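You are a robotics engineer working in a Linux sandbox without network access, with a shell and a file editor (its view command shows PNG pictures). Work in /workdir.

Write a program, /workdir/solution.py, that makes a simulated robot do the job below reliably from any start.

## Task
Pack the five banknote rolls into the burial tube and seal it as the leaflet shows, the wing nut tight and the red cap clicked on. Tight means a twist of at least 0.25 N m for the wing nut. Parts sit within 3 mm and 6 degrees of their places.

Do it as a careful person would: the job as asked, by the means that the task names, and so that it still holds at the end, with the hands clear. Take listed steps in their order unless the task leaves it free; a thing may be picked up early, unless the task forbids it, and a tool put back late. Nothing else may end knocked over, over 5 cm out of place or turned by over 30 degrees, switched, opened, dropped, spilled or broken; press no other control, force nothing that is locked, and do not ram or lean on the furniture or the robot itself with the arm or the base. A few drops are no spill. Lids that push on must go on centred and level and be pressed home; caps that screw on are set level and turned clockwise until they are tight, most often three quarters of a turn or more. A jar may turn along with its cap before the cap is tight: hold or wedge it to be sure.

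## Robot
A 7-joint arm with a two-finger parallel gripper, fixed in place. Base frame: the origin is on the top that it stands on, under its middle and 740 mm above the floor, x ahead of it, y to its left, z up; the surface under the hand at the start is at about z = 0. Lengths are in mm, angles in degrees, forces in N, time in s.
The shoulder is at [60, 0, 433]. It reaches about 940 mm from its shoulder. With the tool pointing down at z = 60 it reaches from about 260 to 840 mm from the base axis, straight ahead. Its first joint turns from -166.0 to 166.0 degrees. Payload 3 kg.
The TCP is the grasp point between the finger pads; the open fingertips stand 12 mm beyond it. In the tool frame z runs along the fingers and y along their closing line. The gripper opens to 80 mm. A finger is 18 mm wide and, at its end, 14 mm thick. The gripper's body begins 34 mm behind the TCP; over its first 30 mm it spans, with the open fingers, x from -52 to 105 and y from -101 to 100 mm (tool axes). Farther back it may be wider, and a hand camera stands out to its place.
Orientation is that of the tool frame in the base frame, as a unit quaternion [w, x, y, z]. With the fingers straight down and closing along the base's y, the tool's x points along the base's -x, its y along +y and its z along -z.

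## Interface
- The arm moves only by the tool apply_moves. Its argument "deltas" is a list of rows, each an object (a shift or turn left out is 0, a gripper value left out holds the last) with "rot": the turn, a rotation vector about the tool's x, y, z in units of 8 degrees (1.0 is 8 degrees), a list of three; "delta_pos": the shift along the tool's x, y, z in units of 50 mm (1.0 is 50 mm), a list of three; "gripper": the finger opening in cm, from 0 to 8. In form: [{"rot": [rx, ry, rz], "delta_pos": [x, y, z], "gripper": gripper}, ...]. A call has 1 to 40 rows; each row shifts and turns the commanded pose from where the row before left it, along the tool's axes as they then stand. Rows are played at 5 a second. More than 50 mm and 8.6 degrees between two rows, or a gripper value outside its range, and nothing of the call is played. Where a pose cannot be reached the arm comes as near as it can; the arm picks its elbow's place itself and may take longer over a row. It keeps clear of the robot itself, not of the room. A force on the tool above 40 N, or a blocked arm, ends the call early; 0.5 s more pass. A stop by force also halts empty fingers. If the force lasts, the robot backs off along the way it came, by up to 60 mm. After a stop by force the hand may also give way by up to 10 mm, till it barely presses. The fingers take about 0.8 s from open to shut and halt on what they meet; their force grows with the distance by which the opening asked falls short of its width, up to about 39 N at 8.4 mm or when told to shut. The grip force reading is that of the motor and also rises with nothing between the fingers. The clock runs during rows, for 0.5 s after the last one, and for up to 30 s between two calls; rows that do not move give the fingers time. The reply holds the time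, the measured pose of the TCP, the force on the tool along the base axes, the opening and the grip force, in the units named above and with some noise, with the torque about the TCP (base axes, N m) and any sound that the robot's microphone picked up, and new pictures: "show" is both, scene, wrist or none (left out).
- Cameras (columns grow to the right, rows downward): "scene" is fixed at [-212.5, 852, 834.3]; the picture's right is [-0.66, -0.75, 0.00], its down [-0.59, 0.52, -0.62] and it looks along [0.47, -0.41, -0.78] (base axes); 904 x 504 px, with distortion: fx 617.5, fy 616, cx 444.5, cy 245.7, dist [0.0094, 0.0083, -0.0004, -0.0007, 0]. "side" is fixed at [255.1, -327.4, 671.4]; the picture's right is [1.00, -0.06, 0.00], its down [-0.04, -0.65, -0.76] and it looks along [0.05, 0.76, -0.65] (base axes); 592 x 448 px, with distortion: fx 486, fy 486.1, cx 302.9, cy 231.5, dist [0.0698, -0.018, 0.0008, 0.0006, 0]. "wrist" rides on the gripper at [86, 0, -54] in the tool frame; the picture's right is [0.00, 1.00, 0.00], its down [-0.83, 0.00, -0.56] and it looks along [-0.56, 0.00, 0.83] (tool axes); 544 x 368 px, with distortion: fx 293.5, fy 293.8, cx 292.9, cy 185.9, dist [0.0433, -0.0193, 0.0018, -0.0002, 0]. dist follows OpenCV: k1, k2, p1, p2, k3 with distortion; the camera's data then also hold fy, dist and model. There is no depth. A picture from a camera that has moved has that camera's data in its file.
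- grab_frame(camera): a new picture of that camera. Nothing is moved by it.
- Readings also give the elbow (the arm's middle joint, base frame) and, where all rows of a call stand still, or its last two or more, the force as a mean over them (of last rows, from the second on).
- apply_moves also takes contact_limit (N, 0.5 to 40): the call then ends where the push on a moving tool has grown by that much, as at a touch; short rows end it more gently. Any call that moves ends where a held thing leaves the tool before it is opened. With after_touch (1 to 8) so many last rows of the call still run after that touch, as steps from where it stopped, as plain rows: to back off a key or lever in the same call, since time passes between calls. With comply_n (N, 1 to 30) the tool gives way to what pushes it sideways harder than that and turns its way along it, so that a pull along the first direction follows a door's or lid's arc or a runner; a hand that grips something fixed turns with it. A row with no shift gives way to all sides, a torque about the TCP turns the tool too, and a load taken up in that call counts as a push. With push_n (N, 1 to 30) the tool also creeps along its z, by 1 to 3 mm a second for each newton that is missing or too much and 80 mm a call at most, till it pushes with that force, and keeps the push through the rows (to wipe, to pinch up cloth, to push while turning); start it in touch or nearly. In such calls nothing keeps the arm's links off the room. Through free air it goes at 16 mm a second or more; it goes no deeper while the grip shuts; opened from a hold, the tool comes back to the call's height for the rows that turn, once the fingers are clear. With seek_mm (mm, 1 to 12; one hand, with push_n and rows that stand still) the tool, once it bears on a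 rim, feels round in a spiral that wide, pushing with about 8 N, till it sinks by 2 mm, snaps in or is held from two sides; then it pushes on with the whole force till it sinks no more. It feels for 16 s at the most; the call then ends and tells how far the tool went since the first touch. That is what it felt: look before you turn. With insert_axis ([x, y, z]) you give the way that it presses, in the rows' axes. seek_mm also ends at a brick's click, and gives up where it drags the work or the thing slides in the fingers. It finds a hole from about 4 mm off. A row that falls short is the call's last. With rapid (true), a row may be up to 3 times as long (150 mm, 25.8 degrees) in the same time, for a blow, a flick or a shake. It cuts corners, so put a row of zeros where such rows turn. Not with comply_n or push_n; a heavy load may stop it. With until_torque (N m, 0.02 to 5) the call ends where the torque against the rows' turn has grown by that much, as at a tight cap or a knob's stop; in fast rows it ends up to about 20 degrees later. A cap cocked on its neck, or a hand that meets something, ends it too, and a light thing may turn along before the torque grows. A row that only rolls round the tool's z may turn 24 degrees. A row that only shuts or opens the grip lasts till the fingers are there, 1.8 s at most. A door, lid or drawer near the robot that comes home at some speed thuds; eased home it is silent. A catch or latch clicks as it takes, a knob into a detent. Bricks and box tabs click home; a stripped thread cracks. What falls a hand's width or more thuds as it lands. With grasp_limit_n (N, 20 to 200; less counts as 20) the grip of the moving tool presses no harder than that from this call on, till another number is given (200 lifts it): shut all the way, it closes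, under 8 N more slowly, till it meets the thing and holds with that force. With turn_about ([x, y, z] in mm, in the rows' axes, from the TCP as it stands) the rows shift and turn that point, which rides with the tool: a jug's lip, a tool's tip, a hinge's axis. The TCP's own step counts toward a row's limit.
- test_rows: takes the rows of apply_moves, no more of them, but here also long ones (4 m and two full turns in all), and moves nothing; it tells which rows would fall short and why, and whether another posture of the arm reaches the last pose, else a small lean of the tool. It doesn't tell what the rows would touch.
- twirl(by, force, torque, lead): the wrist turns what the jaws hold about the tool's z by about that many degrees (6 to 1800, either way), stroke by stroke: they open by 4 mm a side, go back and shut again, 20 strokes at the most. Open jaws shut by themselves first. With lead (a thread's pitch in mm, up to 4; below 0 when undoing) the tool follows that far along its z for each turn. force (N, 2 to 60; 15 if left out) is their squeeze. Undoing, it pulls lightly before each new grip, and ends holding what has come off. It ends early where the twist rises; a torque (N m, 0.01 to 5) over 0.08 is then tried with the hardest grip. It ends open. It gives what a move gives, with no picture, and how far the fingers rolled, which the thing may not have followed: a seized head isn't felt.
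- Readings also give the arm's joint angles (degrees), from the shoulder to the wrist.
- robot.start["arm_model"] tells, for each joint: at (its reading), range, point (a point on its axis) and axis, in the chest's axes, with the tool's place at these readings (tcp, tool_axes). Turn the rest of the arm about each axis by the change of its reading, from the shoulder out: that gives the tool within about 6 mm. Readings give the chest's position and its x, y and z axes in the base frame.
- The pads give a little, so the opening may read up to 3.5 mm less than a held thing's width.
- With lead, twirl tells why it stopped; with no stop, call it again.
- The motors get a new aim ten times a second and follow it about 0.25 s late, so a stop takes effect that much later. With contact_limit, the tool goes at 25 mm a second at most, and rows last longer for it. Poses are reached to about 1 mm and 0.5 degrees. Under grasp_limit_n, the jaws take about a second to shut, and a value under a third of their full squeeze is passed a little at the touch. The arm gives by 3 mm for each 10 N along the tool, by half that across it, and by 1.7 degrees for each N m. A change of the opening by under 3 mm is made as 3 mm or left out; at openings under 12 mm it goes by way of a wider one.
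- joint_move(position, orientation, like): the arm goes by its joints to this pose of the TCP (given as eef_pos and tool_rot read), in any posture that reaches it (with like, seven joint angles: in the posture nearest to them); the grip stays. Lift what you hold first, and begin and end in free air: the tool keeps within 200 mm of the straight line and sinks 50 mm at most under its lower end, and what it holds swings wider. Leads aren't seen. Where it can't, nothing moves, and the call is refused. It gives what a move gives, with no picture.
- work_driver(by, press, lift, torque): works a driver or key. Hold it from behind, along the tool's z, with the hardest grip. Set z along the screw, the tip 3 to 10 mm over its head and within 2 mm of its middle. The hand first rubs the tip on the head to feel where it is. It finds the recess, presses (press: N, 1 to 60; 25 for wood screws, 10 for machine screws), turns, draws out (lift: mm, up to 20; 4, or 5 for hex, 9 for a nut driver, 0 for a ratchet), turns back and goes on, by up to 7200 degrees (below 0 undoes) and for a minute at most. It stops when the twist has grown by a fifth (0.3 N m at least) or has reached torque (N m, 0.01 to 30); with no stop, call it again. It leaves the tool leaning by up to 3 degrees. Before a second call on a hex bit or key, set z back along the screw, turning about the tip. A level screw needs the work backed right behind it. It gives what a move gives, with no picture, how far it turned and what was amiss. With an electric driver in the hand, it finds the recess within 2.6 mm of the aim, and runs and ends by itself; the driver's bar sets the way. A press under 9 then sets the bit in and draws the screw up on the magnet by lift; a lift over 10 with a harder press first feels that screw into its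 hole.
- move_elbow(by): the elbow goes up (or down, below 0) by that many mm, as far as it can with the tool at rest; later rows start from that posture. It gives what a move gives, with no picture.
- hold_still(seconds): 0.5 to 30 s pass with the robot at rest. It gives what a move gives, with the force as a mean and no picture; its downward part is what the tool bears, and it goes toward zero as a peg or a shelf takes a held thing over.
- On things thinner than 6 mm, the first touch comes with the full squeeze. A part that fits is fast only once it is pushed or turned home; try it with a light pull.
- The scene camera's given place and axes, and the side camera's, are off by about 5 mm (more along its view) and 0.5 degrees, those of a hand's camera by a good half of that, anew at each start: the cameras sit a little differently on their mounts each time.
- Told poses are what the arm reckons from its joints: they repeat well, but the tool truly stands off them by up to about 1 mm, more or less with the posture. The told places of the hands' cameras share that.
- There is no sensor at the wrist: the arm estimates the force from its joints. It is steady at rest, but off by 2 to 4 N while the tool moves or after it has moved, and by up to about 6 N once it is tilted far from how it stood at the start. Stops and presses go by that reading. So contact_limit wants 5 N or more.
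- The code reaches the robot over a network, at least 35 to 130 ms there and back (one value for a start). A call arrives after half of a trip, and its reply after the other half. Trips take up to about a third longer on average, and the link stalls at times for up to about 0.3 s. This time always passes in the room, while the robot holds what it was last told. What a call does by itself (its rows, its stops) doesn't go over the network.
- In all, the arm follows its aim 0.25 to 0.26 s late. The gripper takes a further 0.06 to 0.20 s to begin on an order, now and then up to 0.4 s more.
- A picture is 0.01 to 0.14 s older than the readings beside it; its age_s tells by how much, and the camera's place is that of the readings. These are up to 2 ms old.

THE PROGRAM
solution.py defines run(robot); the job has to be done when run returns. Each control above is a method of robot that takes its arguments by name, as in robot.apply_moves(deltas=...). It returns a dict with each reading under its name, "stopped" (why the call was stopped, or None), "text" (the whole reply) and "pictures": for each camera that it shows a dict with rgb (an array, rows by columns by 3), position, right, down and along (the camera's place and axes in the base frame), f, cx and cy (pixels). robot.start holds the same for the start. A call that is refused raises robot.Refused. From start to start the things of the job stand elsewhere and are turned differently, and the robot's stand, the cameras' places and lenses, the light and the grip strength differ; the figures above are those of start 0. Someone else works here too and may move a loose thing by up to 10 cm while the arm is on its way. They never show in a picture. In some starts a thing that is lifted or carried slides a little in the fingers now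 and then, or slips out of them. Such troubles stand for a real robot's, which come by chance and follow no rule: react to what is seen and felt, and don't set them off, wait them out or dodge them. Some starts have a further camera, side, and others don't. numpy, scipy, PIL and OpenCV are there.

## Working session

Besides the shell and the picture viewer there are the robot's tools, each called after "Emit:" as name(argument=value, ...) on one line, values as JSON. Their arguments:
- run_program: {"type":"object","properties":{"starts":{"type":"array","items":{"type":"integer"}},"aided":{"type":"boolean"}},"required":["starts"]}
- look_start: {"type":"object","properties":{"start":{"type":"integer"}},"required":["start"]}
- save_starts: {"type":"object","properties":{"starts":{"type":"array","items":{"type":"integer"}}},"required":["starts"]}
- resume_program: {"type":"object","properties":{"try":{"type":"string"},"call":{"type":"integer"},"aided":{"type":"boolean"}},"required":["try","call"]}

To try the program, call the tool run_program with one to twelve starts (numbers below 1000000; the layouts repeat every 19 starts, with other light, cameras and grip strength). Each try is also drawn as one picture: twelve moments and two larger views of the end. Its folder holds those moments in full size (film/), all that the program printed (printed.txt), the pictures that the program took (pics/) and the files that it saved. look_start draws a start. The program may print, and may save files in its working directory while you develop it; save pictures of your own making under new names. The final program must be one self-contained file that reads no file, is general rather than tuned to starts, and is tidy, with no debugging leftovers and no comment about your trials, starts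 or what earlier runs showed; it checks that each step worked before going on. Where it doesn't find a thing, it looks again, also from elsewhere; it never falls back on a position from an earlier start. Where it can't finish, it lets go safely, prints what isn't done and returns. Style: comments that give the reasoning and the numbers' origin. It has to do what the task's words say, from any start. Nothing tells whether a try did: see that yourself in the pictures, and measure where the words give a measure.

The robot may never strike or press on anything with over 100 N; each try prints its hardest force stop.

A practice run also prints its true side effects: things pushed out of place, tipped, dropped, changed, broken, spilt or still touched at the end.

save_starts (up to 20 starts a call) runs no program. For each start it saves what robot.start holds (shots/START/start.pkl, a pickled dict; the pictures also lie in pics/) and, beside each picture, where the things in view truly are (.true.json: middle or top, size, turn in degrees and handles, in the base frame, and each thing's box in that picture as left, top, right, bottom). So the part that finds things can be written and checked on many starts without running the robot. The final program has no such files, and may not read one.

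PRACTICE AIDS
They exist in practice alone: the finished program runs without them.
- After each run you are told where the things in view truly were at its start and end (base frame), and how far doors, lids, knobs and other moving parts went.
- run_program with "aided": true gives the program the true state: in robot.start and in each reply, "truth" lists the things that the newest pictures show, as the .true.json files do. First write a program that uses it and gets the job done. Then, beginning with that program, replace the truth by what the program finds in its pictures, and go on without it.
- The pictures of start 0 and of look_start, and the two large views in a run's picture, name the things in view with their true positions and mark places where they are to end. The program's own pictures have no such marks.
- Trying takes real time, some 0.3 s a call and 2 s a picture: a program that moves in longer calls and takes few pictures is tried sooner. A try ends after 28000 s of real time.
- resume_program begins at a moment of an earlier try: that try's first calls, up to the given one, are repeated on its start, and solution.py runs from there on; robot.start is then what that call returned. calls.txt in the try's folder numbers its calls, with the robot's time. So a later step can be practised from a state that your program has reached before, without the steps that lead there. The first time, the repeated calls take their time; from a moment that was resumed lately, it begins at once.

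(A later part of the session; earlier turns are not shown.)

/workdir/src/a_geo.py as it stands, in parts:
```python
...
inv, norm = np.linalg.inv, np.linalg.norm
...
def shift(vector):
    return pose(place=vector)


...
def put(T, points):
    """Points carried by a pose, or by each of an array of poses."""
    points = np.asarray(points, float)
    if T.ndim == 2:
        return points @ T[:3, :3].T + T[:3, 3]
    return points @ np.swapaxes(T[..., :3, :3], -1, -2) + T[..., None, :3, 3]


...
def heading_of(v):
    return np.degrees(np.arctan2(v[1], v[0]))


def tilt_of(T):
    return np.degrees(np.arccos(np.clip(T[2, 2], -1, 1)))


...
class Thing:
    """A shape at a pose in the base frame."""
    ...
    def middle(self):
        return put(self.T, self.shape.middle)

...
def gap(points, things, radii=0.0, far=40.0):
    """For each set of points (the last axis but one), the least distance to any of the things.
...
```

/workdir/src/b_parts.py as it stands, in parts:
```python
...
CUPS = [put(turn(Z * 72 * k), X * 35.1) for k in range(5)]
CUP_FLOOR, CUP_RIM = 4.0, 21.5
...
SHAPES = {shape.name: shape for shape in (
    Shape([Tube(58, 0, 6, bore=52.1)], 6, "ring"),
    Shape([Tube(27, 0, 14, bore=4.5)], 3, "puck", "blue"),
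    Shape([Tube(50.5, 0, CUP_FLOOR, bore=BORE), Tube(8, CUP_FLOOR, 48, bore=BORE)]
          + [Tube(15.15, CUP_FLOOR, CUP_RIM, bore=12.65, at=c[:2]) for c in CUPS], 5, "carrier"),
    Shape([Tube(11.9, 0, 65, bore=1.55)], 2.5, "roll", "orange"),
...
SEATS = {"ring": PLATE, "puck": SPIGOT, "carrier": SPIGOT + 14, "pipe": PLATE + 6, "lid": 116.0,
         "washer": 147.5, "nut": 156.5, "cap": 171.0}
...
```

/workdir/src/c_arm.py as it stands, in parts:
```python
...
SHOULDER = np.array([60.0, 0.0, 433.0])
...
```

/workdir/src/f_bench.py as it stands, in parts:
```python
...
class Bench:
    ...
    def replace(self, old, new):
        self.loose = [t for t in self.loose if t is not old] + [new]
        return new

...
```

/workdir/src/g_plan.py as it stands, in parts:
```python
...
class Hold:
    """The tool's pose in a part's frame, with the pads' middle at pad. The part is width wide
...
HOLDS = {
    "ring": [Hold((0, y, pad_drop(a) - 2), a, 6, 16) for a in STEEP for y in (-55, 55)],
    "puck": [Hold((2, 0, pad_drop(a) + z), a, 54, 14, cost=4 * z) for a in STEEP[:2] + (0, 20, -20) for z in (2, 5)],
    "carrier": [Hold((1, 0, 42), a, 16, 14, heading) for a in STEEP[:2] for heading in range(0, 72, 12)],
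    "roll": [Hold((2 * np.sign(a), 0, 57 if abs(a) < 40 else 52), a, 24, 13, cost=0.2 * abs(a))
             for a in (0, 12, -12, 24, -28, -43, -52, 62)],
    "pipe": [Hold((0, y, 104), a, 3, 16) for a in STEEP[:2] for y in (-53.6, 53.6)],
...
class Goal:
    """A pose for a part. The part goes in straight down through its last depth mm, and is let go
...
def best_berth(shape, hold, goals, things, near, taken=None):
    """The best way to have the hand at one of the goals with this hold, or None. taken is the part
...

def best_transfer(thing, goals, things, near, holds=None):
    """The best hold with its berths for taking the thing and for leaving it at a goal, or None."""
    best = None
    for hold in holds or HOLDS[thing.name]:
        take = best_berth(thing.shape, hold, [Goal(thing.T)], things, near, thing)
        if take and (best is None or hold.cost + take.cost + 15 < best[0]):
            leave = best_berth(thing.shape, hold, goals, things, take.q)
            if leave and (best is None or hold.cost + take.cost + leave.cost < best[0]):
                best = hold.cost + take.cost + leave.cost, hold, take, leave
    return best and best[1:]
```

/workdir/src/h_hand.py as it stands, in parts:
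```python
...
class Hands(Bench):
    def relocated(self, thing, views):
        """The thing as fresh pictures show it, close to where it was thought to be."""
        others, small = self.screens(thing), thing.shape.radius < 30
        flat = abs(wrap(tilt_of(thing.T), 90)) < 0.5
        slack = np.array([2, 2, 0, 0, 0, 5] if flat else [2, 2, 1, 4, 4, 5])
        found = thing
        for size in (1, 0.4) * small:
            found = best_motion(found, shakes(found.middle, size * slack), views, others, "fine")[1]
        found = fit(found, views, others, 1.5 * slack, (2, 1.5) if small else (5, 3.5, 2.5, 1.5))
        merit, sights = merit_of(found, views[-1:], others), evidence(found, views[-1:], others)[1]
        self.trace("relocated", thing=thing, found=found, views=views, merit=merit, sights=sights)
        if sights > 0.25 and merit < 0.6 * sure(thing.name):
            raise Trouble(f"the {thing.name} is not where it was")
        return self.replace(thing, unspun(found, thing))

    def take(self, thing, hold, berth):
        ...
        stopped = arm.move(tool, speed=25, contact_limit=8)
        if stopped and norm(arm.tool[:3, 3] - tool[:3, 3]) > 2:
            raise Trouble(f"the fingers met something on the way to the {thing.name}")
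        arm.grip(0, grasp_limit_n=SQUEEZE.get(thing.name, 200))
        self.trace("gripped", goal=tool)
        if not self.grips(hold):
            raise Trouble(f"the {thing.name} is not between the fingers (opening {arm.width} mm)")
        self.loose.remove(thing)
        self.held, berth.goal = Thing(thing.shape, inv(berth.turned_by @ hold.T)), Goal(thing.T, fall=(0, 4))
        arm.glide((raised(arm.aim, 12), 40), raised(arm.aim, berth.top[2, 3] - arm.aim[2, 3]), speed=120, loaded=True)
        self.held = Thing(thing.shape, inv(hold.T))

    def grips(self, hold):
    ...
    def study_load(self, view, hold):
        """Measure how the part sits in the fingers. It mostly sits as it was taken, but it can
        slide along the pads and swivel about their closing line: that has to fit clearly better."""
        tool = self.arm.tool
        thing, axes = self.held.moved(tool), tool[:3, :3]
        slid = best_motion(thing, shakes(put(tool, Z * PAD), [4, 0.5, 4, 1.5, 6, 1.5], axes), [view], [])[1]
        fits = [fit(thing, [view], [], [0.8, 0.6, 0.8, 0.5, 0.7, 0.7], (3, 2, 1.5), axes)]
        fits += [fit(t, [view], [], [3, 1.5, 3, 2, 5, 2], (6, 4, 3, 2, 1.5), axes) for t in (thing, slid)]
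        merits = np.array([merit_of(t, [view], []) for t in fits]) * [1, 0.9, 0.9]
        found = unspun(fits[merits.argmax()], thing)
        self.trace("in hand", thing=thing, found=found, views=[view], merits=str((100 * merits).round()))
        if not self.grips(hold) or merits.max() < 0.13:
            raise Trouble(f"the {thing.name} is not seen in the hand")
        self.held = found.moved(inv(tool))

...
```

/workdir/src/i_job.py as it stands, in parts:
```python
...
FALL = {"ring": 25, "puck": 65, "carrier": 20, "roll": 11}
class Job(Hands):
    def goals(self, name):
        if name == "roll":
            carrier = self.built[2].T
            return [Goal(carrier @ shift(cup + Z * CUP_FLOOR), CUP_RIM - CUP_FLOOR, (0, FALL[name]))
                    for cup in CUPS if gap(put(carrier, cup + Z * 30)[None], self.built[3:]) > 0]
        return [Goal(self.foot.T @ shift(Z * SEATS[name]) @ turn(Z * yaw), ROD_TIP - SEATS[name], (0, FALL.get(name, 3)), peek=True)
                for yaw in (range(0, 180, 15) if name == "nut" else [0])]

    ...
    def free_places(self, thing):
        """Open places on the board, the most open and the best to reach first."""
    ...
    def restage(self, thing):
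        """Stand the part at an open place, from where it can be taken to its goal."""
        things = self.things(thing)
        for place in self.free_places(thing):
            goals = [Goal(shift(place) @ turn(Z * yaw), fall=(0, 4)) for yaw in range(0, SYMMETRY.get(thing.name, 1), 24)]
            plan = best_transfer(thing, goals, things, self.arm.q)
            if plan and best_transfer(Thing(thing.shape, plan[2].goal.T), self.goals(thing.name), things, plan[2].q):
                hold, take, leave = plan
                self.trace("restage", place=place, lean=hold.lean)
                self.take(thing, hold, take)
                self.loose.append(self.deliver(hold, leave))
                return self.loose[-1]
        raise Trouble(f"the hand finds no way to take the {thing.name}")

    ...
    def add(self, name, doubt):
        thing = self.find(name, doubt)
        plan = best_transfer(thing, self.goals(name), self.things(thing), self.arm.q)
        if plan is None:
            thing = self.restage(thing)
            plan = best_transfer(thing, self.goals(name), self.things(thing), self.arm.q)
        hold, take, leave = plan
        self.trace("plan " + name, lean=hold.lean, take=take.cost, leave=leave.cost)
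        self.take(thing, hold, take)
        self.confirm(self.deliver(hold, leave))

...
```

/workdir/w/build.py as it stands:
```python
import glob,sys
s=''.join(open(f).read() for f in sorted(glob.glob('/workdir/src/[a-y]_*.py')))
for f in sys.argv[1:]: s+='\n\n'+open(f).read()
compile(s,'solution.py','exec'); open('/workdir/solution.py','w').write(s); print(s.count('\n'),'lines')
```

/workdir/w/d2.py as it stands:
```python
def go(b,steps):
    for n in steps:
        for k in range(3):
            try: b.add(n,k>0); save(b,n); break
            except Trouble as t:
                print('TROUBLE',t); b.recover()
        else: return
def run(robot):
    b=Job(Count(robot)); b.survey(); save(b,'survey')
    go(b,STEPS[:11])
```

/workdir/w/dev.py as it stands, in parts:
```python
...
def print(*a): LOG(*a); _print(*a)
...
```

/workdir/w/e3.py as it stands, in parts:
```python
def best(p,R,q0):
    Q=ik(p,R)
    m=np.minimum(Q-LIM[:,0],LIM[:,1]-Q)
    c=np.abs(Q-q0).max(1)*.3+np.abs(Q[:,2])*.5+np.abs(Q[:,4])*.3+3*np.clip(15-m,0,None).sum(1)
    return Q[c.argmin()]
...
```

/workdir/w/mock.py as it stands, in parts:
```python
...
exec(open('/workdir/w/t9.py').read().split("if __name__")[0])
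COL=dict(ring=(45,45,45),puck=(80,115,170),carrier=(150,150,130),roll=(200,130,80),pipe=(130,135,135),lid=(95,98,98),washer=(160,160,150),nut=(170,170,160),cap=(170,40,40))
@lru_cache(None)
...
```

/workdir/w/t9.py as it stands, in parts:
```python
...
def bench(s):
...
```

```bash
cd /workdir; export OMP_NUM_THREADS=1 OPENBLAS_NUM_THREADS=1
python3 - <<'E'
s=open('src/h_hand.py').read()
s=s.replace("for size in (1, 0.4) * small:","for size in (1, 0.4) if small else ():")
s=s.replace('''        self.held, berth.goal = Thing(thing.shape, inv(berth.turned_by @ hold.T)), Goal(thing.T, fall=(0, 4))
''','''        self.held, berth.goal = Thing(thing.shape, inv(hold.T)), Goal(thing.T, fall=(0, 4))
''').replace('''speed=120, loaded=True)
        self.held = Thing(thing.shape, inv(hold.T))
''','''speed=120, loaded=True)
''')
open('src/h_hand.py','w').write(s)
E
timeout 570 python3 w/mock.py 11 w/dev.py w/d2.py; grep -v "stack\|relocated\|==\|gripped" /tmp/mock11/log.txt | tail -40 | cut -c1-150
```

```text
TROUBLE the roll is not seen in the hand
TROUBLE the roll is not seen in the hand
TROUBLE the roll is nowhere to be seen
TROUBLE the roll is nowhere to be seen
TROUBLE the roll is nowhere to be seen
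end 178 calls 59 s [('ring', 0.0, 0.0, 10.0), ('puck', 0.0, 0.0, 24.0), ('carrier', 0.0, 0.0, 38.0), ('roll', 35.0, -0.0, 42.0), ('roll', 11.0, 33.0, 42.0), ('roll', 35.0, -0.0, 42.0), ('roll', 11.0, 33.0, 42.0), ('roll', 11.0, 33.0, 42.0), ('pipe', 40.0, -160.0, 0.0), ('lid', -108.0, -175.0, 0.0), ('washer', -141.0, -297.0, 0.0), ('nut', 22.0, -327.0, 0.0), ('cap', -157.0, -347.0, 7.0)]
#86 89s examined p[403.2  -0.6 166.8] w33.5 g0 F[0 0 0] merit=0
#88 92s examined roll d[-0.1  0.1  0. ] r[ 0. -0. -0.] E[ 0. -0. -0.] t0/0 merit=0.73
#90 94s examined roll d[-0.1  0.1  0. ] r[ 0.  0. -0.] E[ 0. -0. -0.] t0/0 merit=0.76
#90 94s plan roll p[313.7 344.5 166.7] w33.5 g0 F[0 0 0] lean=12 take=8.59 leave=16.31
#100 102s in hand roll d[ 0.1 -0.  -0.4] r[ 0. -0. -0.] E[ 0.1 -0.  -0.4] t0/0 merits=[70. 63. 63.]
#100 102s cups carrier d[0.3 0.1 0.5] r[ 0.   0.  -0.1] E[ 0.2  0.1 -0.2] t0/0 
#102 104s in hand roll d[-0.6 -0.1 -2.3] r[ 0.1  1.5 -0. ] E[-0.5 -0.1 -2.6] t2/0 merits=[0. 0. 0.]
TROUBLE the roll is not seen in the hand
#106 107s examined p[403.3  -0.6 166.8] w33.5 g0 F[0 0 0] merit=0
#108 109s examined roll d[-0.2  0.1  0. ] r[ 0. -0.  0.] E[ 0.  0. -0.] t0/0 merit=0.72
#110 111s examined roll d[-0.2  0.1  0. ] r[-0. -0. -0.] E[ 0.1  0.  -0. ] t0/0 merit=0.76
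#110 111s plan roll p[267.7 357.5 166.7] w33.5 g0 F[0 0 0] lean=24 take=8.7 leave=14.26
#120 119s in hand roll d[ 0.1  0.  -0.4] r[-0. -0.  0.] E[ 0.  -0.  -0.4] t0/0 merits=[69. 62. 62.]
#120 119s cups carrier d[0.1 0.2 0.6] r[0.  0.  0.1] E[-0.   0.2 -0.1] t0/0 
#122 121s in hand roll d[ 0.  -0.  -0.1] r[-0.  0.  0.] E[ 0.1 -0.  -0.5] t0/0 merits=[70. 63. 63.]
#122 121s cups carrier d[ 0.2  0.1 -0.2] r[ 0.1 -0.  -0. ] E[ 0.1  0.1 -0.9] t0/0 
#124 123s lowered p[362.7  34.8 107.9] w23.5 g0 F[0 0 0] off[-0.  -0.  -2.5] lift=0.0
#127 124s placed roll d[-0.2 -0.   0.7] r[ 0.1 -0.1 -0. ] E[-0.1 -0.1 -0.2] t0/0 merit=0.68 sights=0.82 free=0.68 dz=1.59 tilt=0.08
#129 127s examined roll d[-0.2  0.1  0. ] r[-0.  -0.1  0.1] E[-0.1 -0.1  0. ] t90/90 merit=0.73
#131 129s examined roll d[-0.2  0.1  0. ] r[-0.  -0.1  0. ] E[-0.1 -0.1  0. ] t90/90 merit=0.78
#131 129s plan roll p[227.1 405.4 149.7] w80.0 g0 F[0 0 0] lean=62 take=72.08 leave=39.83
#142 139s in hand roll d[-0.1 -0.2 -0. ] r[ 0. -0. -0.] E[-0.1 -0.2 -0.3] t0/0 merits=[66. 59. 59.]
#142 139s cups carrier d[0.  0.3 0.6] r[-0.1  0.1 -0. ] E[-0.   0.2 -0.1] t1/0 
#144 141s in hand roll d[0.1 0.1 0.1] r[ 0.1 -0.2  0. ] E[ 0.  -0.1 -0.2] t0/1 merits=[67. 60. 60.]
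#144 141s cups carrier d[ 0.  -0.  -0.1] r[-0.1  0.1 -0.1] E[-0.  -0.  -0.7] t1/0 
#146 143s lowered p[363.   38.1 100.4] w23.5 g0 F[0 0 0] off[ 0.  -0.  -2.5] lift=0.0
#149 144s placed roll d[-0.2 -0.   0.7] r[ 0.2 -0.2 -0. ] E[-0.1 -0.1 -0.2] t0/0 merit=0.0 sights=1.0 free=0.0 dz=3.93 tilt=0.1
#152 149s examined roll d[0.3 0.1 0. ] r[-0.  -0.  -0.5] E[-0.1 -0.   0. ] t90/90 merit=0.75
#154 151s examined roll d[ 0.4  0.  -0. ] r[ 0.1  0.  -0.5] E[ 0.  -0.1 -0. ] t90/90 merit=0.78
#154 151s plan roll p[493.  264.8 149.7] w80.0 g0 F[0 0 0] lean=-52 take=49.03 leave=33.31
#165 161s in hand roll d[-0.5 -0.3  0. ] r[-0.1 -0.1  0. ] E[-0.4 -0.4 -0.1] t0/0 merits=[73. 66. 66.]
#165 161s cups carrier d[0.5 0.5 0.3] r[ 0.  0. -0.] E[ 0.5  0.5 -0.4] t0/0 
#167 163s in hand roll d[ 0.  0. -0.] r[-0.  0.  0.] E[-0.4 -0.4 -0.1] t0/0 merits=[54. 48. 48.]
#167 163s cups carrier d[-0.6 -0.5  0.7] r[ 0.2 -0.2 -0.1] E[-0.6 -0.5  0. ] t0/0 
#169 165s lowered p[363.   36.6 102.1] w23.5 g0 F[0 0 0] off[-0.  -0.  -2.5] lift=0.0
#172 166s placed roll d[0.6 0.6 0.3] r[ 0.  0. -0.] E[ 0.6  0.6 -0.6] t0/0 merit=0.0 sights=0.0 free=0.0 dz=0.0 tilt=0.46
TROUBLE the roll is nowhere to be seen
TROUBLE the roll is nowhere to be seen
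TROUBLE the roll is nowhere to be seen
end 178 calls 59 s [('ring', 0.0, 0.0, 10.0), ('puck', 0.0, 0.0, 24.0), ('carrier', 0.0, 0.0, 38.0), ('roll', 35.0, -0.0, 42.0), ('roll', 11.0, 33.0, 
```

```bash
cd /workdir; export OMP_NUM_THREADS=1 OPENBLAS_NUM_THREADS=1
sed -i 's/roll=(200,130,80)/roll=(190,142,100)/' w/mock.py
sed -i 's/merits = np.array(\[merit_of(t, \[view\], \[\]) for t in fits\])/merits = np.array([evidence(t, [view], [])[0] for t in fits])/' src/h_hand.py
timeout 570 python3 w/mock.py 12 w/dev.py w/d2.py & timeout 570 python3 w/mock.py 11 w/dev.py w/d2.py; wait;  grep -h "plan\|restage" /tmp/mock1[12]/log.txt | cut -d' ' -f1-4,11- | tr '\n' ';'; python3 w/build.py w/dev.py w/d2.py
```

```text
end 215 calls 78 s [('ring', 0.0, 0.0, 10.0), ('puck', 0.0, 0.0, 24.0), ('carrier', 0.0, 0.0, 38.0), ('roll', 41.0, 1.0, 0.0), ('roll', 11.0, 33.0, 42.0), ('roll', 43.0, 1.0, 0.0), ('roll', 41.0, 1.0, 0.0), ('roll', 35.0, -0.0, 42.0), ('pipe', 0.0, 0.0, 16.0), ('lid', 0.0, 0.0, 116.0), ('washer', 0.0, 0.0, 148.0), ('nut', 45.0, -349.0, 0.0), ('cap', 132.0, -276.0, -1.0)]
end 221 calls 79 s [('ring', 0.0, 0.0, 10.0), ('puck', 0.0, 0.0, 24.0), ('carrier', 0.0, 0.0, 38.0), ('roll', 35.0, -0.0, 42.0), ('roll', 43.0, 2.0, 0.0), ('roll', 36.0, 0.0, 42.0), ('roll', 32.0, 3.0, 42.0), ('roll', 12.0, 34.0, 42.0), ('pipe', 0.0, 0.0, 16.0), ('lid', 0.0, 0.0, 116.0), ('washer', 0.0, 0.0, 148.0), ('nut', 22.0, -327.0, 0.0), ('cap', -157.0, -347.0, 7.0)]
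#16 18s plan ring F[0 0 0] lean=43 take=17.03 leave=18.36;#33 36s plan puck F[0 0 0] lean=38 take=44.58 leave=35.04;#52 57s plan carrier g0 F[0 0 0] lean=43 take=9.49 leave=15.69;#70 77s plan roll g0 F[0 0 0] lean=12 take=10.69 leave=17.13;#87 90s plan roll g0 F[0 0 0] lean=24 take=13.78 leave=15.49;#104 103s plan roll w80.0 g0 F[0 0 0] lean=24 take=12.55 leave=17.13;#125 121s plan roll 0 0] lean=62 take=18.95 leave=28.62;#148 143s plan roll F[0 0 0] lean=-52 take=48.62 leave=41.87;#166 158s plan pipe F[0 0 0] lean=43 take=17.95 leave=7.93;#183 178s plan lid F[0 0 0] lean=43 take=9.24 leave=10.87;#204 197s plan washer g0 F[0 0 0] lean=30 take=10.56 leave=28.79;#16 18s plan ring g0 F[0 0 0] lean=43 take=27.88 leave=18.36;#33 36s plan puck g0 F[0 0 0] lean=38 take=57.95 leave=36.35;#52 57s plan carrier g0 F[0 0 0] lean=43 take=8.69 leave=16.49;#70 76s plan roll g0 F[0 0 0] lean=12 take=10.78 leave=17.96;#87 90s plan roll g0 F[0 0 0] lean=24 take=12.97 leave=17.38;#104 103s plan roll w80.0 g0 F[0 0 0] lean=24 take=12.85 leave=18.32;#121 116s plan roll w80.0 g0 F[0 0 0] lean=24 take=13.79 leave=20.19;#142 134s plan roll 0 0] lean=62 take=19.56 leave=28.75;#160 150s plan pipe F[0 0 0] lean=43 take=15.92 leave=7.93;#177 169s plan lid 0 0] lean=38 take=9.32 leave=14.47;#198 188s plan washer w80.0 g0 F[0 0 0] lean=20 take=9.14 leave=33.87;1672 lines
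```

```bash
cd /workdir; export OMP_NUM_THREADS=1 OPENBLAS_NUM_THREADS=1
sed -i 's/self.built\[3:\]) > 0\]/self.built[3:]) > 10]/' src/i_job.py
timeout 570 python3 w/mock.py 12 w/dev.py w/d2.py & timeout 570 python3 w/mock.py 11 w/dev.py w/d2.py; wait;  grep -h "plan roll\|restage" /tmp/mock1[12]/log.txt | sed 's/ p\[.*\]//' | tr '\n' ';'; python3 w/build.py w/dev.py w/d2.py
```

```text
end 235 calls 91 s [('ring', 0.0, 0.0, 10.0), ('puck', 0.0, 0.0, 24.0), ('carrier', 0.0, 0.0, 38.0), ('roll', 11.0, -34.0, 42.0), ('roll', -29.0, 21.0, 42.0), ('roll', 11.0, 33.0, 42.0), ('roll', -29.0, -21.0, 42.0), ('roll', 35.0, -0.0, 42.0), ('pipe', 0.0, 0.0, 16.0), ('lid', 0.0, 0.0, 116.0), ('washer', 0.0, 0.0, 148.0), ('nut', 45.0, -349.0, 0.0), ('cap', 132.0, -276.0, -1.0)]
  !! call 159 gap -12.8
  !! call 160 gap -60.2
TROUBLE no clear way for the arm
  !! call 161 gap -76.0
  !! call 162 gap -56.5
  !! call 163 gap -80.1
  !! call 164 gap -9.7
  !! call 165 gap -9.7
  !! call 166 gap -50.7
  !! call 167 gap -45.8
  !! call 168 gap -19.4
  !! call 169 gap -63.2
  !! call 174 gap -16.8
  !! call 175 gap -47.2
  !! call 178 gap -0.5
  !! call 179 gap -36.1
  !! call 180 gap -55.6
  !! call 181 gap -51.9
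  !! call 182 gap -73.8
  !! call 183 gap -30.7
  !! call 187 gap -1.6
  !! call 188 gap -11.5
  !! call 189 gap -74.3
end 282 calls 104 s [('ring', 0.0, 0.0, 10.0), ('puck', 0.0, 0.0, 24.0), ('carrier', 0.0, 0.0, 38.0), ('roll', 35.0, -0.0, 42.0), ('roll', 11.0, -34.0, 42.0), ('roll', 11.0, 33.0, 42.0), ('roll', -29.0, -21.0, 42.0), ('roll', -28.0, 21.0, 42.0), ('pipe', 0.0, 0.0, 16.0), ('lid', 0.0, 0.0, 116.0), ('washer', 0.0, 0.0, 148.0), ('nut', 22.0, -327.0, 0.0), ('cap', -157.0, -347.0, 7.0)]
#70 77s plan roll lean=12 take=10.69 leave=17.13;#87 90s plan roll lean=24 take=13.78 leave=32.28;#104 103s plan roll lean=24 take=14.11 leave=39.4;#126 123s restage lean=62;#142 139s plan roll lean=12 take=14.16 leave=79.41;#192 212s restage lean=-52;#208 228s plan roll lean=12 take=21.8 leave=112.12;#70 76s plan roll lean=12 take=10.78 leave=17.96;#87 90s plan roll lean=24 take=12.97 leave=32.17;#104 103s plan roll lean=24 take=13.58 leave=37.27;#122 118s plan roll lean=12 take=18.42 leave=78.31;#144 138s restage lean=62;#160 154s plan roll lean=12 take=14.08 leave=120.83;1672 lines
```

```bash
cd /workdir; grep -n "" /tmp/mock11/log.txt | sed -n '/#142/,/#192/p' | cut -c1-160 | grep -v "stack\|cups\|relocated"
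```

```text
89:#142 139s plan roll p[ 291.8 -314.6  189. ] w32.0 g0 F[0 0 0] lean=12 take=14.16 leave=79.41
92:#149 144s gripped p[ 289.9 -312.3   69.3] w23.5 g0 F[0 0 0] off[ 0. -0. -0.] 
93:#153 150s in hand roll d[-0.1  0.  -0.4] r[ 0.   0.1 -0. ] E[-0.  -0.  -0.3] t0/180 merits=[70. 63. 63.]
96:#155 151s in hand roll d[-0. -0. -0.] r[-0. -0.  0.] E[-0.  -0.  -0.3] t0/180 merits=[69. 62. 62.]
99:#157 153s lowered p[316.9  20.2 108.8] w23.5 g0 F[0 0 0] off[-0.  -0.  -2.5] lift=0.0
100:  !! call 159 gap -12.8
101:  !! call 160 gap -60.2
103:#160 155s placed roll d[ 0.1 -0.   0.7] r[-0.1  0.1 -0. ] E[-38.9 -12.7   0.1] t1/0 merit=-0.0 sights=0.78 free=0.0 dz=-2.73 tilt=11.06
104:== roll at call 160
105:TROUBLE no clear way for the arm
106:  !! call 161 gap -76.0
107:  !! call 162 gap -56.5
108:  !! call 163 gap -80.1
109:  !! call 164 gap -9.7
110:  !! call 165 gap -9.7
111:  !! call 166 gap -50.7
112:  !! call 167 gap -45.8
113:  !! call 168 gap -19.4
114:  !! call 169 gap -63.2
115:  !! call 174 gap -16.8
116:  !! call 175 gap -47.2
117:  !! call 178 gap -0.5
118:  !! call 179 gap -36.1
119:  !! call 180 gap -55.6
120:  !! call 181 gap -51.9
121:  !! call 182 gap -73.8
122:  !! call 183 gap -30.7
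123:  !! call 187 gap -1.6
124:  !! call 188 gap -11.5
125:  !! call 189 gap -74.3
126:#190 209s examined roll d[ 0.4 -0.   0. ] r[-0.  -0.  -0.5] E[ 0.1 -0.1  0. ] t90/90 merit=0.71
127:#192 212s examined roll d[ 0.4  0.  -0. ] r[ 0.   0.  -0.5] E[ 0.  -0.1 -0. ] t90/90 merit=0.76
```

```bash
cd /workdir; export OMP_NUM_THREADS=1 OPENBLAS_NUM_THREADS=1; cat > w/t11.py <<'E'
exec(open('/workdir/w/t9.py').read().split("if __name__")[0])
for s in map(int,sys.argv[1:]):
  b=bench(s); b.loose=[t for t in b.loose if t.name in('pipe','lid')]
  b.built=[Thing(SHAPES[n],b.foot.T@shift(Z*SEATS[n])) for n in('ring','puck','carrier')]; car=b.built[2].T
  rolls=[Thing(SHAPES['roll'],car@shift(c+Z*4)) for c in CUPS]; print('start',s)
  for k in range(5):
   for full in (1,):
    things=b.things()+[r for j,r in enumerate(rolls) if j!=k and full]; o=f'cup{k} '
    for hold in HOLDS['roll']:
        l=best_berth(SHAPES['roll'],hold,[Goal(rolls[k].T,17.5,(0,11))],things,b.arm.q)
        o+=f' | {hold.lean}: '+(f'c{l.cost:.0f} h{heading_of(-l.top[:3,0]):.0f}'+(f' q{l.q.round().astype(int)}' if hold.lean in(0,12) else '') if l else '-')
    print(o)
E
python3 w/t11.py 11 3 5
```

```text
start 11
cup0  | 0: c67 h-0 q[  1 -21  -1 169  -1  32   0] | 12: c9 h-0 q[  1 -15  -1 161   0  46   0] | -12: - | 24: c20 h-0 | -28: c30 h180 | -43: c33 h180 | -52: - | 62: -
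cup1  | 0: - | 12: c53 h70 q[ 10 -22   1 169 -15  41 -47] | -12: - | 24: c37 h70 | -28: c91 h-110 | -43: c78 h-110 | -52: c61 h-110 | 62: c32 h70
cup2  | 0: - | 12: c109 h140 q[ 41  -9 -19 157 151 -29  88] | -12: - | 24: c108 h140 | -28: - | -43: - | -52: - | 62: -
cup3  | 0: - | 12: c110 h-140 q[ -40   -8   18  157 -152  -28  -87] | -12: - | 24: c110 h-140 | -28: - | -43: - | -52: - | 62: -
cup4  | 0: c141 h-70 q[ 126   42 -119  169   52   48   28] | 12: c52 h-70 q[-11 -22   0 169  16  41  47] | -12: - | 24: c38 h-70 | -28: c43 h110 | -43: c46 h110 | -52: c44 h110 | 62: -
start 3
cup0  | 0: c69 h-0 q[  9 -21   0 169   0  32   9] | 12: c15 h-0 q[ 10 -14  -2 160   2  46   7] | -12: - | 24: c25 h-0 | -28: c34 h180 | -43: c37 h180 | -52: - | 62: -
cup1  | 0: - | 12: c43 h70 q[ 19 -20   0 166 -14  42 -40] | -12: - | 24: c34 h70 | -28: c80 h-110 | -43: c68 h-110 | -52: c55 h-110 | 62: c30 h70
cup2  | 0: - | 12: c122 h150 q[ 53  -7 -21 155 152 -29  87] | -12: - | 24: c128 h140 | -28: - | -43: - | -52: - | 62: -
cup3  | 0: - | 12: c105 h-140 q[ -26  -10   17  158 -152  -27  -74] | -12: - | 24: c137 h-140 | -28: - | -43: - | -52: - | 62: -
cup4  | 0: c138 h-70 q[ 131   49 -113  169   59   54   33] | 12: c66 h-70 q[ -1 -24  -1 170  17  39  55] | -12: - | 24: c51 h-70 | -28: c56 h110 | -43: c53 h110 | -52: c51 h110 | 62: -
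start 5
cup0  | 0: c61 h-45 q[-51 -17  -1 166  -1  32  -7] | 12: c19 h-45 q[-46 -12  -6 157  -4  46  -4] | -12: - | 24: c32 h-45 | -28: c36 h135 | -43: c41 h135 | -52: - | 62: -
cup1  | 0: c96 h25 q[-24 -25 -28 170 -21  34 -58] | 12: c51 h25 q[-29 -21 -16 166 -26  41 -47] | -12: - | 24: c42 h25 | -28: c73 h-155 | -43: c71 h-155 | -52: c67 h-155 | 62: c35 h25
cup2  | 0: - | 12: c108 h95 q[-16  -7 -19 154 154 -27  73] | -12: - | 24: c107 h95 | -28: - | -43: - | -52: - | 62: -
cup3  | 0: - | 12: c134 h175 q[ -73   -3    0  151 -157  -29  -87] | -12: - | 24: c110 h175 | -28: - | -43: - | -52: - | 62: -
cup4  | 0: c86 h-115 q[-58 -21   0 169   0  32  57] | 12: c42 h-115 q[-62 -17   0 164  14  42  41] | -12: - | 24: c42 h-115 | -28: c48 h65 | -43: c53 h65 | -52: c55 h65 | 62: -
```

```bash
cd /workdir; export OMP_NUM_THREADS=1 OPENBLAS_NUM_THREADS=1; cat > w/t11.py <<'E'
exec(open('/workdir/w/t9.py').read().split("if __name__")[0])
H=[Hold((2*np.sign(a),0,z),a,24,13) for a,z in((0,62),(12,62),(24,57),(24,62),(34,57),(44,55),(-28,57),(-43,52),(62,52))]
for s in map(int,sys.argv[1:]):
  b=bench(s); b.loose=[t for t in b.loose if t.name in('pipe','lid')]
  b.built=[Thing(SHAPES[n],b.foot.T@shift(Z*SEATS[n])) for n in('ring','puck','carrier')]; car=b.built[2].T
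  rolls=sorted([Thing(SHAPES['roll'],car@shift(c+Z*4)) for c in CUPS],key=lambda t:norm(t.middle[:2]-[60,0])); print('start',s,b.foot.T[:2,3])
  for k in range(5):
    things=b.things()+rolls[:k]; o=f'cup{k} '; best=None
    for hold in H:
        l=best_berth(SHAPES['roll'],hold,[Goal(rolls[k].T,17.5,(0,11))],things,b.arm.q)
        o+=f'|{hold.lean}:'+(f'c{l.cost:.0f} h{heading_of(-l.top[:3,0]):.0f}' if l else '-')
        if l and (not best or l.cost<best.cost): best=l
    print(o,best.q.round().astype(int))
E
python3 w/t11.py 11 3 5 0
```

```text
start 11 [348.   0.]
cup0 |0:-|12:c81 h180|24:c94 h80|24:c91 h140|34:c67 h90|44:c43 h90|-28:c114 h-50|-43:c81 h-90|62:c22 h90 [ 38  -4  -2 161 -47  77 -19]
cup1 |0:-|12:c95 h-150|24:c96 h-80|24:c93 h-140|34:c68 h-90|44:c44 h-90|-28:c109 h40|-43:c82 h80|62:c51 h-100 [-30 -18   2 168  44  63  29]
cup2 |0:c126 h-70|12:c21 h-20|24:c8 h-30|24:c9 h-40|34:c9 h-30|44:c11 h-20|-28:c20 h160|-43:c23 h140|62:- [ -9 -12  -1 157   9  58  13]
cup3 |0:-|12:c21 h20|24:c6 h20|24:c6 h20|34:c7 h20|44:c9 h20|-28:c21 h-160|-43:c22 h-160|62:c15 h50 [  9 -11   0 156  -5  59  -8]
cup4 |0:c64 h-0|12:c9 h-0|24:c20 h-0|24:c10 h10|34:c18 h-0|44:c21 h-0|-28:c30 h180|-43:c33 h180|62:- [  1 -16  -1 160   0  47   0]
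start 3 [348.  50.]
cup0 |0:-|12:c83 h180|24:c95 h170|24:c95 h170|34:c88 h-120|44:c76 h-80|-28:c123 h50|-43:c106 h60|62:c83 h-100 [-18 -18   1 168  45  62  30]
cup1 |0:-|12:c97 h160|24:c64 h90|24:c63 h90|34:c39 h90|44:c23 h90|-28:c93 h-100|-43:c60 h-90|62:c19 h90 [ 40   1   4 155 -41  80 -18]
cup2 |0:c128 h-70|12:c30 h-20|24:c13 h-20|24:c13 h-20|34:c13 h-20|44:c15 h-20|-28:c26 h160|-43:c28 h140|62:- [  1  -5  -3 151  10  68  11]
cup3 |0:c156 h50|12:c19 h20|24:c9 h20|24:c9 h20|34:c9 h20|44:c9 h20|-28:c24 h-160|-43:c24 h-160|62:c14 h50 [ 19  -3  -2 147  -2  70  -2]
cup4 |0:c66 h-0|12:c14 h-0|24:c25 h-0|24:c13 h10|34:c22 h-0|44:c23 h-0|-28:c34 h180|-43:c37 h180|62:- [  9  -8   0 151  -1  61  -1]
start 5 [ 246. -246.]
cup0 |0:-|12:c87 h105|24:c76 h155|24:c76 h155|34:c66 h45|44:c51 h45|-28:c91 h-95|-43:c85 h-135|62:c28 h45 [-11  -5  -7 162 -55  74 -20]
cup1 |0:c141 h-165|12:c85 h-135|24:c59 h-135|24:c60 h-135|34:c42 h-135|44:c50 h-135|-28:c87 h35|-43:c51 h35|62:- [-70 -18  -4 165  35  56  36]
cup2 |0:c80 h25|12:c23 h-25|24:c17 h-25|24:c17 h-25|34:c17 h-25|44:c18 h-25|-28:c26 h155|-43:c26 h155|62:c20 h5 [-35  -9  -8 154 -10  59 -11]
cup3 |0:c70 h-115|12:c21 h-65|24:c19 h-65|24:c19 h-65|34:c22 h-65|44:c27 h-65|-28:c26 h115|-43:c32 h105|62:- [-57  -7  -3 152   2  60   4]
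cup4 |0:c58 h-45|12:c18 h-45|24:c32 h-45|24:c22 h-55|34:c30 h-45|44:c33 h-45|-28:c36 h135|-43:c41 h135|62:- [-45 -12  -6 157  -4  47  -4]
start 0 [348. 400.]
cup0 |0:c49 h-170|12:c23 h160|24:c25 h160|24:c25 h160|34:c26 h160|44:c27 h160|-28:c51 h-20|-43:c50 h80|62:c29 h160 [ 47   0  11 146 -22  33 -84]
cup1 |0:c40 h-50|12:c9 h-30|24:c12 h-20|24:c12 h-20|34:c14 h-20|44:c18 h-20|-28:c27 h160|-43:c32 h160|62:- [ 55   4  -7 140  19  41  63]
cup2 |0:c47 h130|12:c11 h90|24:c12 h90|24:c12 h90|34:c14 h90|44:c16 h90|-28:c36 h-90|-43:c34 h-90|62:c21 h90 [ 61  10   0 130  -8  51 -25]
cup3 |0:c26 h-0|12:c7 h10|24:c10 h40|24:c10 h30|34:c12 h50|44:c15 h50|-28:c26 h-160|-43:c28 h-130|62:c21 h60 [ 50  12  -1 126  10  51  32]
cup4 |0:c39 h70|12:c14 h60|24:c28 h70|24:c17 h80|34:c27 h80|44:c36 h80|-28:c45 h-110|-43:c51 h-110|62:c37 h70 [ 56  15  -1 121  -1  55  -4]
```

```bash
cd /workdir; export OMP_NUM_THREADS=1 OPENBLAS_NUM_THREADS=1
python3 - <<'E'
s=open('src/g_plan.py').read()
i=s.index('def best_transfer')
s=s[:i]+'''def best_transfer(parts, goals, things, near):
    """The best of these parts to take, with its hold and the berths for taking it and for leaving
    it at one of the goals; or None."""
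    best, leaves = (np.inf,), {}
    for hold, part in itertools.product(HOLDS[parts[0].name], parts):
        leave = leaves.get(hold, False)
        if leave is None or hold.cost + (leave.cost if leave else 5) + 8 > best[0]:
            continue
        take = best_berth(part.shape, hold, [Goal(part.T)], [t for t in things if t is not part], near, part)
        if take and not leave:
            leave = leaves[hold] = best_berth(part.shape, hold, goals, things, take.q)
        if take and leave and hold.cost + take.cost + leave.cost < best[0]:
            best = hold.cost + take.cost + leave.cost, part, hold, take, leave
    return best[1:] or None
'''
s=s.replace("""for a in (0, 12, -12, 24, -28, -43, -52, 62)],""","""for a in (12, 24, 34, 44, 62, 0, -28, -43, -52)],""")
open('src/g_plan.py','w').write(s)
s=open('src/i_job.py').read()
s=s.replace('''            carrier = self.built[2].T
            return [Goal(carrier @ shift(cup + Z * CUP_FLOOR), CUP_RIM - CUP_FLOOR, (0, FALL[name]))
                    for cup in CUPS if gap(put(carrier, cup + Z * 30)[None], self.built[3:]) > 0]'''.replace("> 0]","> 10]"),
'''            # The cups on the robot's side are hardest to reach, so they are filled while the
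            # cups beside them are still empty.
            cups = sorted((self.built[2].T @ shift(cup + Z * CUP_FLOOR) for cup in CUPS), key=lambda T: norm(T[:3, 3] - SHOULDER))
            free = [T for T in cups if gap(put(T, [30 * Z]), self.built[3:]) > 10]
            return [Goal(free[0], CUP_RIM - CUP_FLOOR, (0, FALL[name]))]''')
s=s.replace("""        things = self.things(thing)
        for place in self.free_places(thing):""","""        things = self.things()
        for place in self.free_places(thing):""")
s=s.replace("""plan = best_transfer(thing, goals, things, self.arm.q)
            if plan and best_transfer(Thing(thing.shape, plan[2].goal.T), self.goals(thing.name), things, plan[2].q):
                hold, take, leave = plan""","""plan = best_transfer([thing], goals, things, self.arm.q)
            if plan and best_transfer([Thing(thing.shape, plan[3].goal.T)], self.goals(thing.name), self.things(thing), plan[3].q):
                _, hold, take, leave = plan""")
s=s.replace("""        plan = best_transfer(thing, self.goals(name), self.things(thing), self.arm.q)
        if plan is None:
            thing = self.restage(thing)
            plan = best_transfer(thing, self.goals(name), self.things(thing), self.arm.q)
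        hold, take, leave = plan""","""        parts = [t for t in self.loose if t.name == name and tilt_of(t.T) < 5] if name == "roll" and not doubt else []
        plan = best_transfer(parts or [thing], self.goals(name), self.things(), self.arm.q)
        if plan is None:
            plan = best_transfer([self.restage(thing)], self.goals(name), self.things(), self.arm.q)
        thing, hold, take, leave = plan""")
open('src/i_job.py','w').write(s)
E
timeout 570 python3 w/mock.py 12 w/dev.py w/d2.py & timeout 570 python3 w/mock.py 11 w/dev.py w/d2.py; wait;  grep -h "plan roll\|restage" /tmp/mock1[12]/log.txt | sed 's/ p\[.*\]//' | tr '\n' ';'; python3 w/build.py w/dev.py w/d2.py
```

```text
end 238 calls 96 s [('ring', 0.0, 0.0, 10.0), ('puck', 0.0, 0.0, 24.0), ('carrier', 0.0, 0.0, 38.0), ('roll', 11.0, -33.0, 42.0), ('roll', -29.0, 21.0, 42.0), ('roll', -28.0, -21.0, 42.0), ('roll', 34.0, -0.0, 42.0), ('roll', 11.0, 34.0, 42.0), ('pipe', 0.0, 0.0, 16.0), ('lid', 0.0, 0.0, 116.0), ('washer', 0.0, 0.0, 148.0), ('nut', 22.0, -327.0, 0.0), ('cap', -157.0, -347.0, 7.0)]
end 232 calls 99 s [('ring', 0.0, 0.0, 10.0), ('puck', 0.0, 0.0, 24.0), ('carrier', 0.0, 0.0, 38.0), ('roll', -28.0, 21.0, 42.0), ('roll', 35.0, -0.0, 42.0), ('roll', -28.0, -21.0, 42.0), ('roll', 11.0, -33.0, 42.0), ('roll', 11.0, 33.0, 42.0), ('pipe', 0.0, 0.0, 16.0), ('lid', 0.0, 0.0, 116.0), ('washer', 0.0, 0.0, 148.0), ('nut', 45.0, -349.0, 0.0), ('cap', 132.0, -276.0, -1.0)]
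#70 77s plan roll lean=44 take=12.66 leave=56.31;#88 92s plan roll lean=62 take=26.11 leave=30.87;#105 105s plan roll lean=24 take=13.3 leave=16.63;#127 125s plan roll lean=62 take=19.1 leave=25.22;#150 147s restage lean=-52;#166 163s plan roll lean=-28 take=7.3 leave=25.9;#70 76s plan roll lean=44 take=12.07 leave=54.38;#88 92s plan roll lean=62 take=23.67 leave=24.27;#105 105s plan roll lean=24 take=11.88 leave=16.97;#123 121s plan roll lean=24 take=15.21 leave=14.99;#144 138s restage lean=62;#160 155s plan roll lean=12 take=14.18 leave=18.23;1677 lines
```

Emit:
run_program(starts=[11,12], aided=true)

```text
start 11: the program ran to its end; ended at 364 s after 171 calls; force stops 0; side effects: none; picture: runs/011_start11/film.png
truly, at the start (base frame, mm): seal ring middle [388.0, 160.0, 17.0], turned -90.0 degrees; drying puck middle [218.0, 70.0, 15.0], turned -90.0 degrees; roll carrier middle [240.0, 170.0, 32.0], turned -90.0 degrees; orange banknote roll middle [405.0, 346.0, 41.0], turned -45.0 degrees; orange banknote roll middle [277.0, 340.0, 41.0], turned -144.0 degrees; orange banknote roll middle [323.0, 327.0, 41.0], turned -176.0 degrees; orange banknote roll middle [512.0, 259.0, 12.0], turned 90.0 degrees; orange banknote roll middle [244.0, 395.0, 12.0], turned 178.0 degrees; drain pipe middle [388.0, -160.0, 63.0], turned -90.0 degrees; tube lid middle [240.0, -175.0, 24.0], turned -90.0 degrees; sealing washer middle [207.0, -297.0, 13.0], turned -179.0 degrees; wing nut middle [370.0, -327.0, 19.0], turned 2.0 degrees; rod cap middle [186.0, -336.0, 16.0], turned 24.0 degrees; burial tube leaflet middle [583.0, 0.0, 133.0], turned -90.0 degrees; tube foot middle [348.0, 0.0, 101.0], turned -90.0 degrees; green parts board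 middle [318.0, 0.0, 8.0], turned -90.0 degrees
truly, at the end (base frame, mm): seal ring middle [348.0, 0.0, 21.0], turned -161.0 degrees; drying puck middle [348.0, 0.0, 39.0], turned -116.0 degrees; roll carrier middle [347.0, -1.0, 70.0], turned -97.0 degrees; orange banknote roll middle [322.0, 23.0, 83.0], turned -3.0 degrees; orange banknote roll middle [362.0, 30.0, 83.0], turned 177.0 degrees; orange banknote roll middle [317.0, -18.0, 83.0], turned 46.0 degrees; orange banknote roll middle [512.0, 259.0, 12.0], turned 90.0 degrees; orange banknote roll middle [216.0, 0.0, 20.0], turned 106.0 degrees; drain pipe middle [388.0, -160.0, 63.0], turned -90.0 degrees; tube lid middle [240.0, -175.0, 24.0], turned -90.0 degrees; sealing washer middle [207.0, -297.0, 13.0], turned -179.0 degrees; wing nut middle [370.0, -327.0, 19.0], turned 2.0 degrees; rod cap middle [186.0, -337.0, 15.0], turned -65.0 degrees; tube foot middle [348.0, 0.0, 101.0], turned -90.0 degrees; green parts board middle [318.0, 0.0, 8.0], turned -90.0 degrees; burial tube leaflet middle [583.0, 0.0, 133.0], turned -90.0 degrees
TROUBLE the arm refused a move (it found no way there; nothing moved)
   #45 SOUND ['heard: thud']
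TROUBLE the roll does not go down to its place
TROUBLE the hand did not arrive (None)
TROUBLE the hand finds no way to take the roll

start 12: the program ran to its end; ended at 469 s after 236 calls; force stops 0; side effects: none; picture: runs/011_start12/film.png
truly, at the start (base frame, mm): seal ring middle [388.0, 160.0, 17.0], turned -90.0 degrees; drying puck middle [218.0, 70.0, 15.0], turned -90.0 degrees; roll carrier middle [240.0, 170.0, 32.0], turned -90.0 degrees; orange banknote roll middle [208.0, 296.0, 41.0], turned 88.0 degrees; orange banknote roll middle [286.0, 394.0, 12.0], turned 0.0 degrees; orange banknote roll middle [342.0, 318.0, 41.0], turned -40.0 degrees; orange banknote roll middle [196.0, 344.0, 41.0], turned 3.0 degrees; orange banknote roll middle [440.0, 342.0, 41.0], turned -27.0 degrees; drain pipe middle [388.0, -160.0, 63.0], turned -90.0 degrees; tube lid middle [240.0, -175.0, 24.0], turned -90.0 degrees; sealing washer middle [413.0, -295.0, 13.0], turned -90.0 degrees; wing nut middle [393.0, -349.0, 19.0], turned -113.0 degrees; rod cap middle [480.0, -265.0, 7.0], turned 0.0 degrees; burial tube leaflet middle [582.0, 17.0, 133.0], turned -89.0 degrees; tube foot middle [348.0, 0.0, 101.0], turned -90.0 degrees
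truly, at the end (base frame, mm): seal ring middle [349.0, -1.0, 21.0], turned -151.0 degrees; drying puck middle [347.0, -1.0, 39.0], turned -99.0 degrees; roll carrier middle [348.0, -1.0, 70.0], turned -86.0 degrees; orange banknote roll middle [319.0, 17.0, 83.0], turned 170.0 degrees; orange banknote roll middle [383.0, 0.0, 83.0], turned 135.0 degrees; orange banknote roll middle [322.0, -24.0, 83.0], turned -177.0 degrees; orange banknote roll middle [361.0, -34.0, 83.0], turned -87.0 degrees; orange banknote roll middle [356.0, 33.0, 83.0], turned -47.0 degrees; drain pipe middle [348.0, -1.0, 79.0], turned -62.0 degrees; tube lid middle [348.0, -1.0, 140.0], turned -51.0 degrees; sealing washer middle [347.0, 0.0, 161.0], turned -33.0 degrees; wing nut middle [393.0, -349.0, 19.0], turned -113.0 degrees; rod cap middle [480.0, -265.0, 7.0], turned 0.0 degrees; tube foot middle [348.0, -1.0, 101.0], turned -90.0 degrees; green parts board middle [318.0, 0.0, 8.0], turned -90.0 degrees; burial tube leaflet middle [582.0, 17.0, 133.0], turned -89.0 degrees
```

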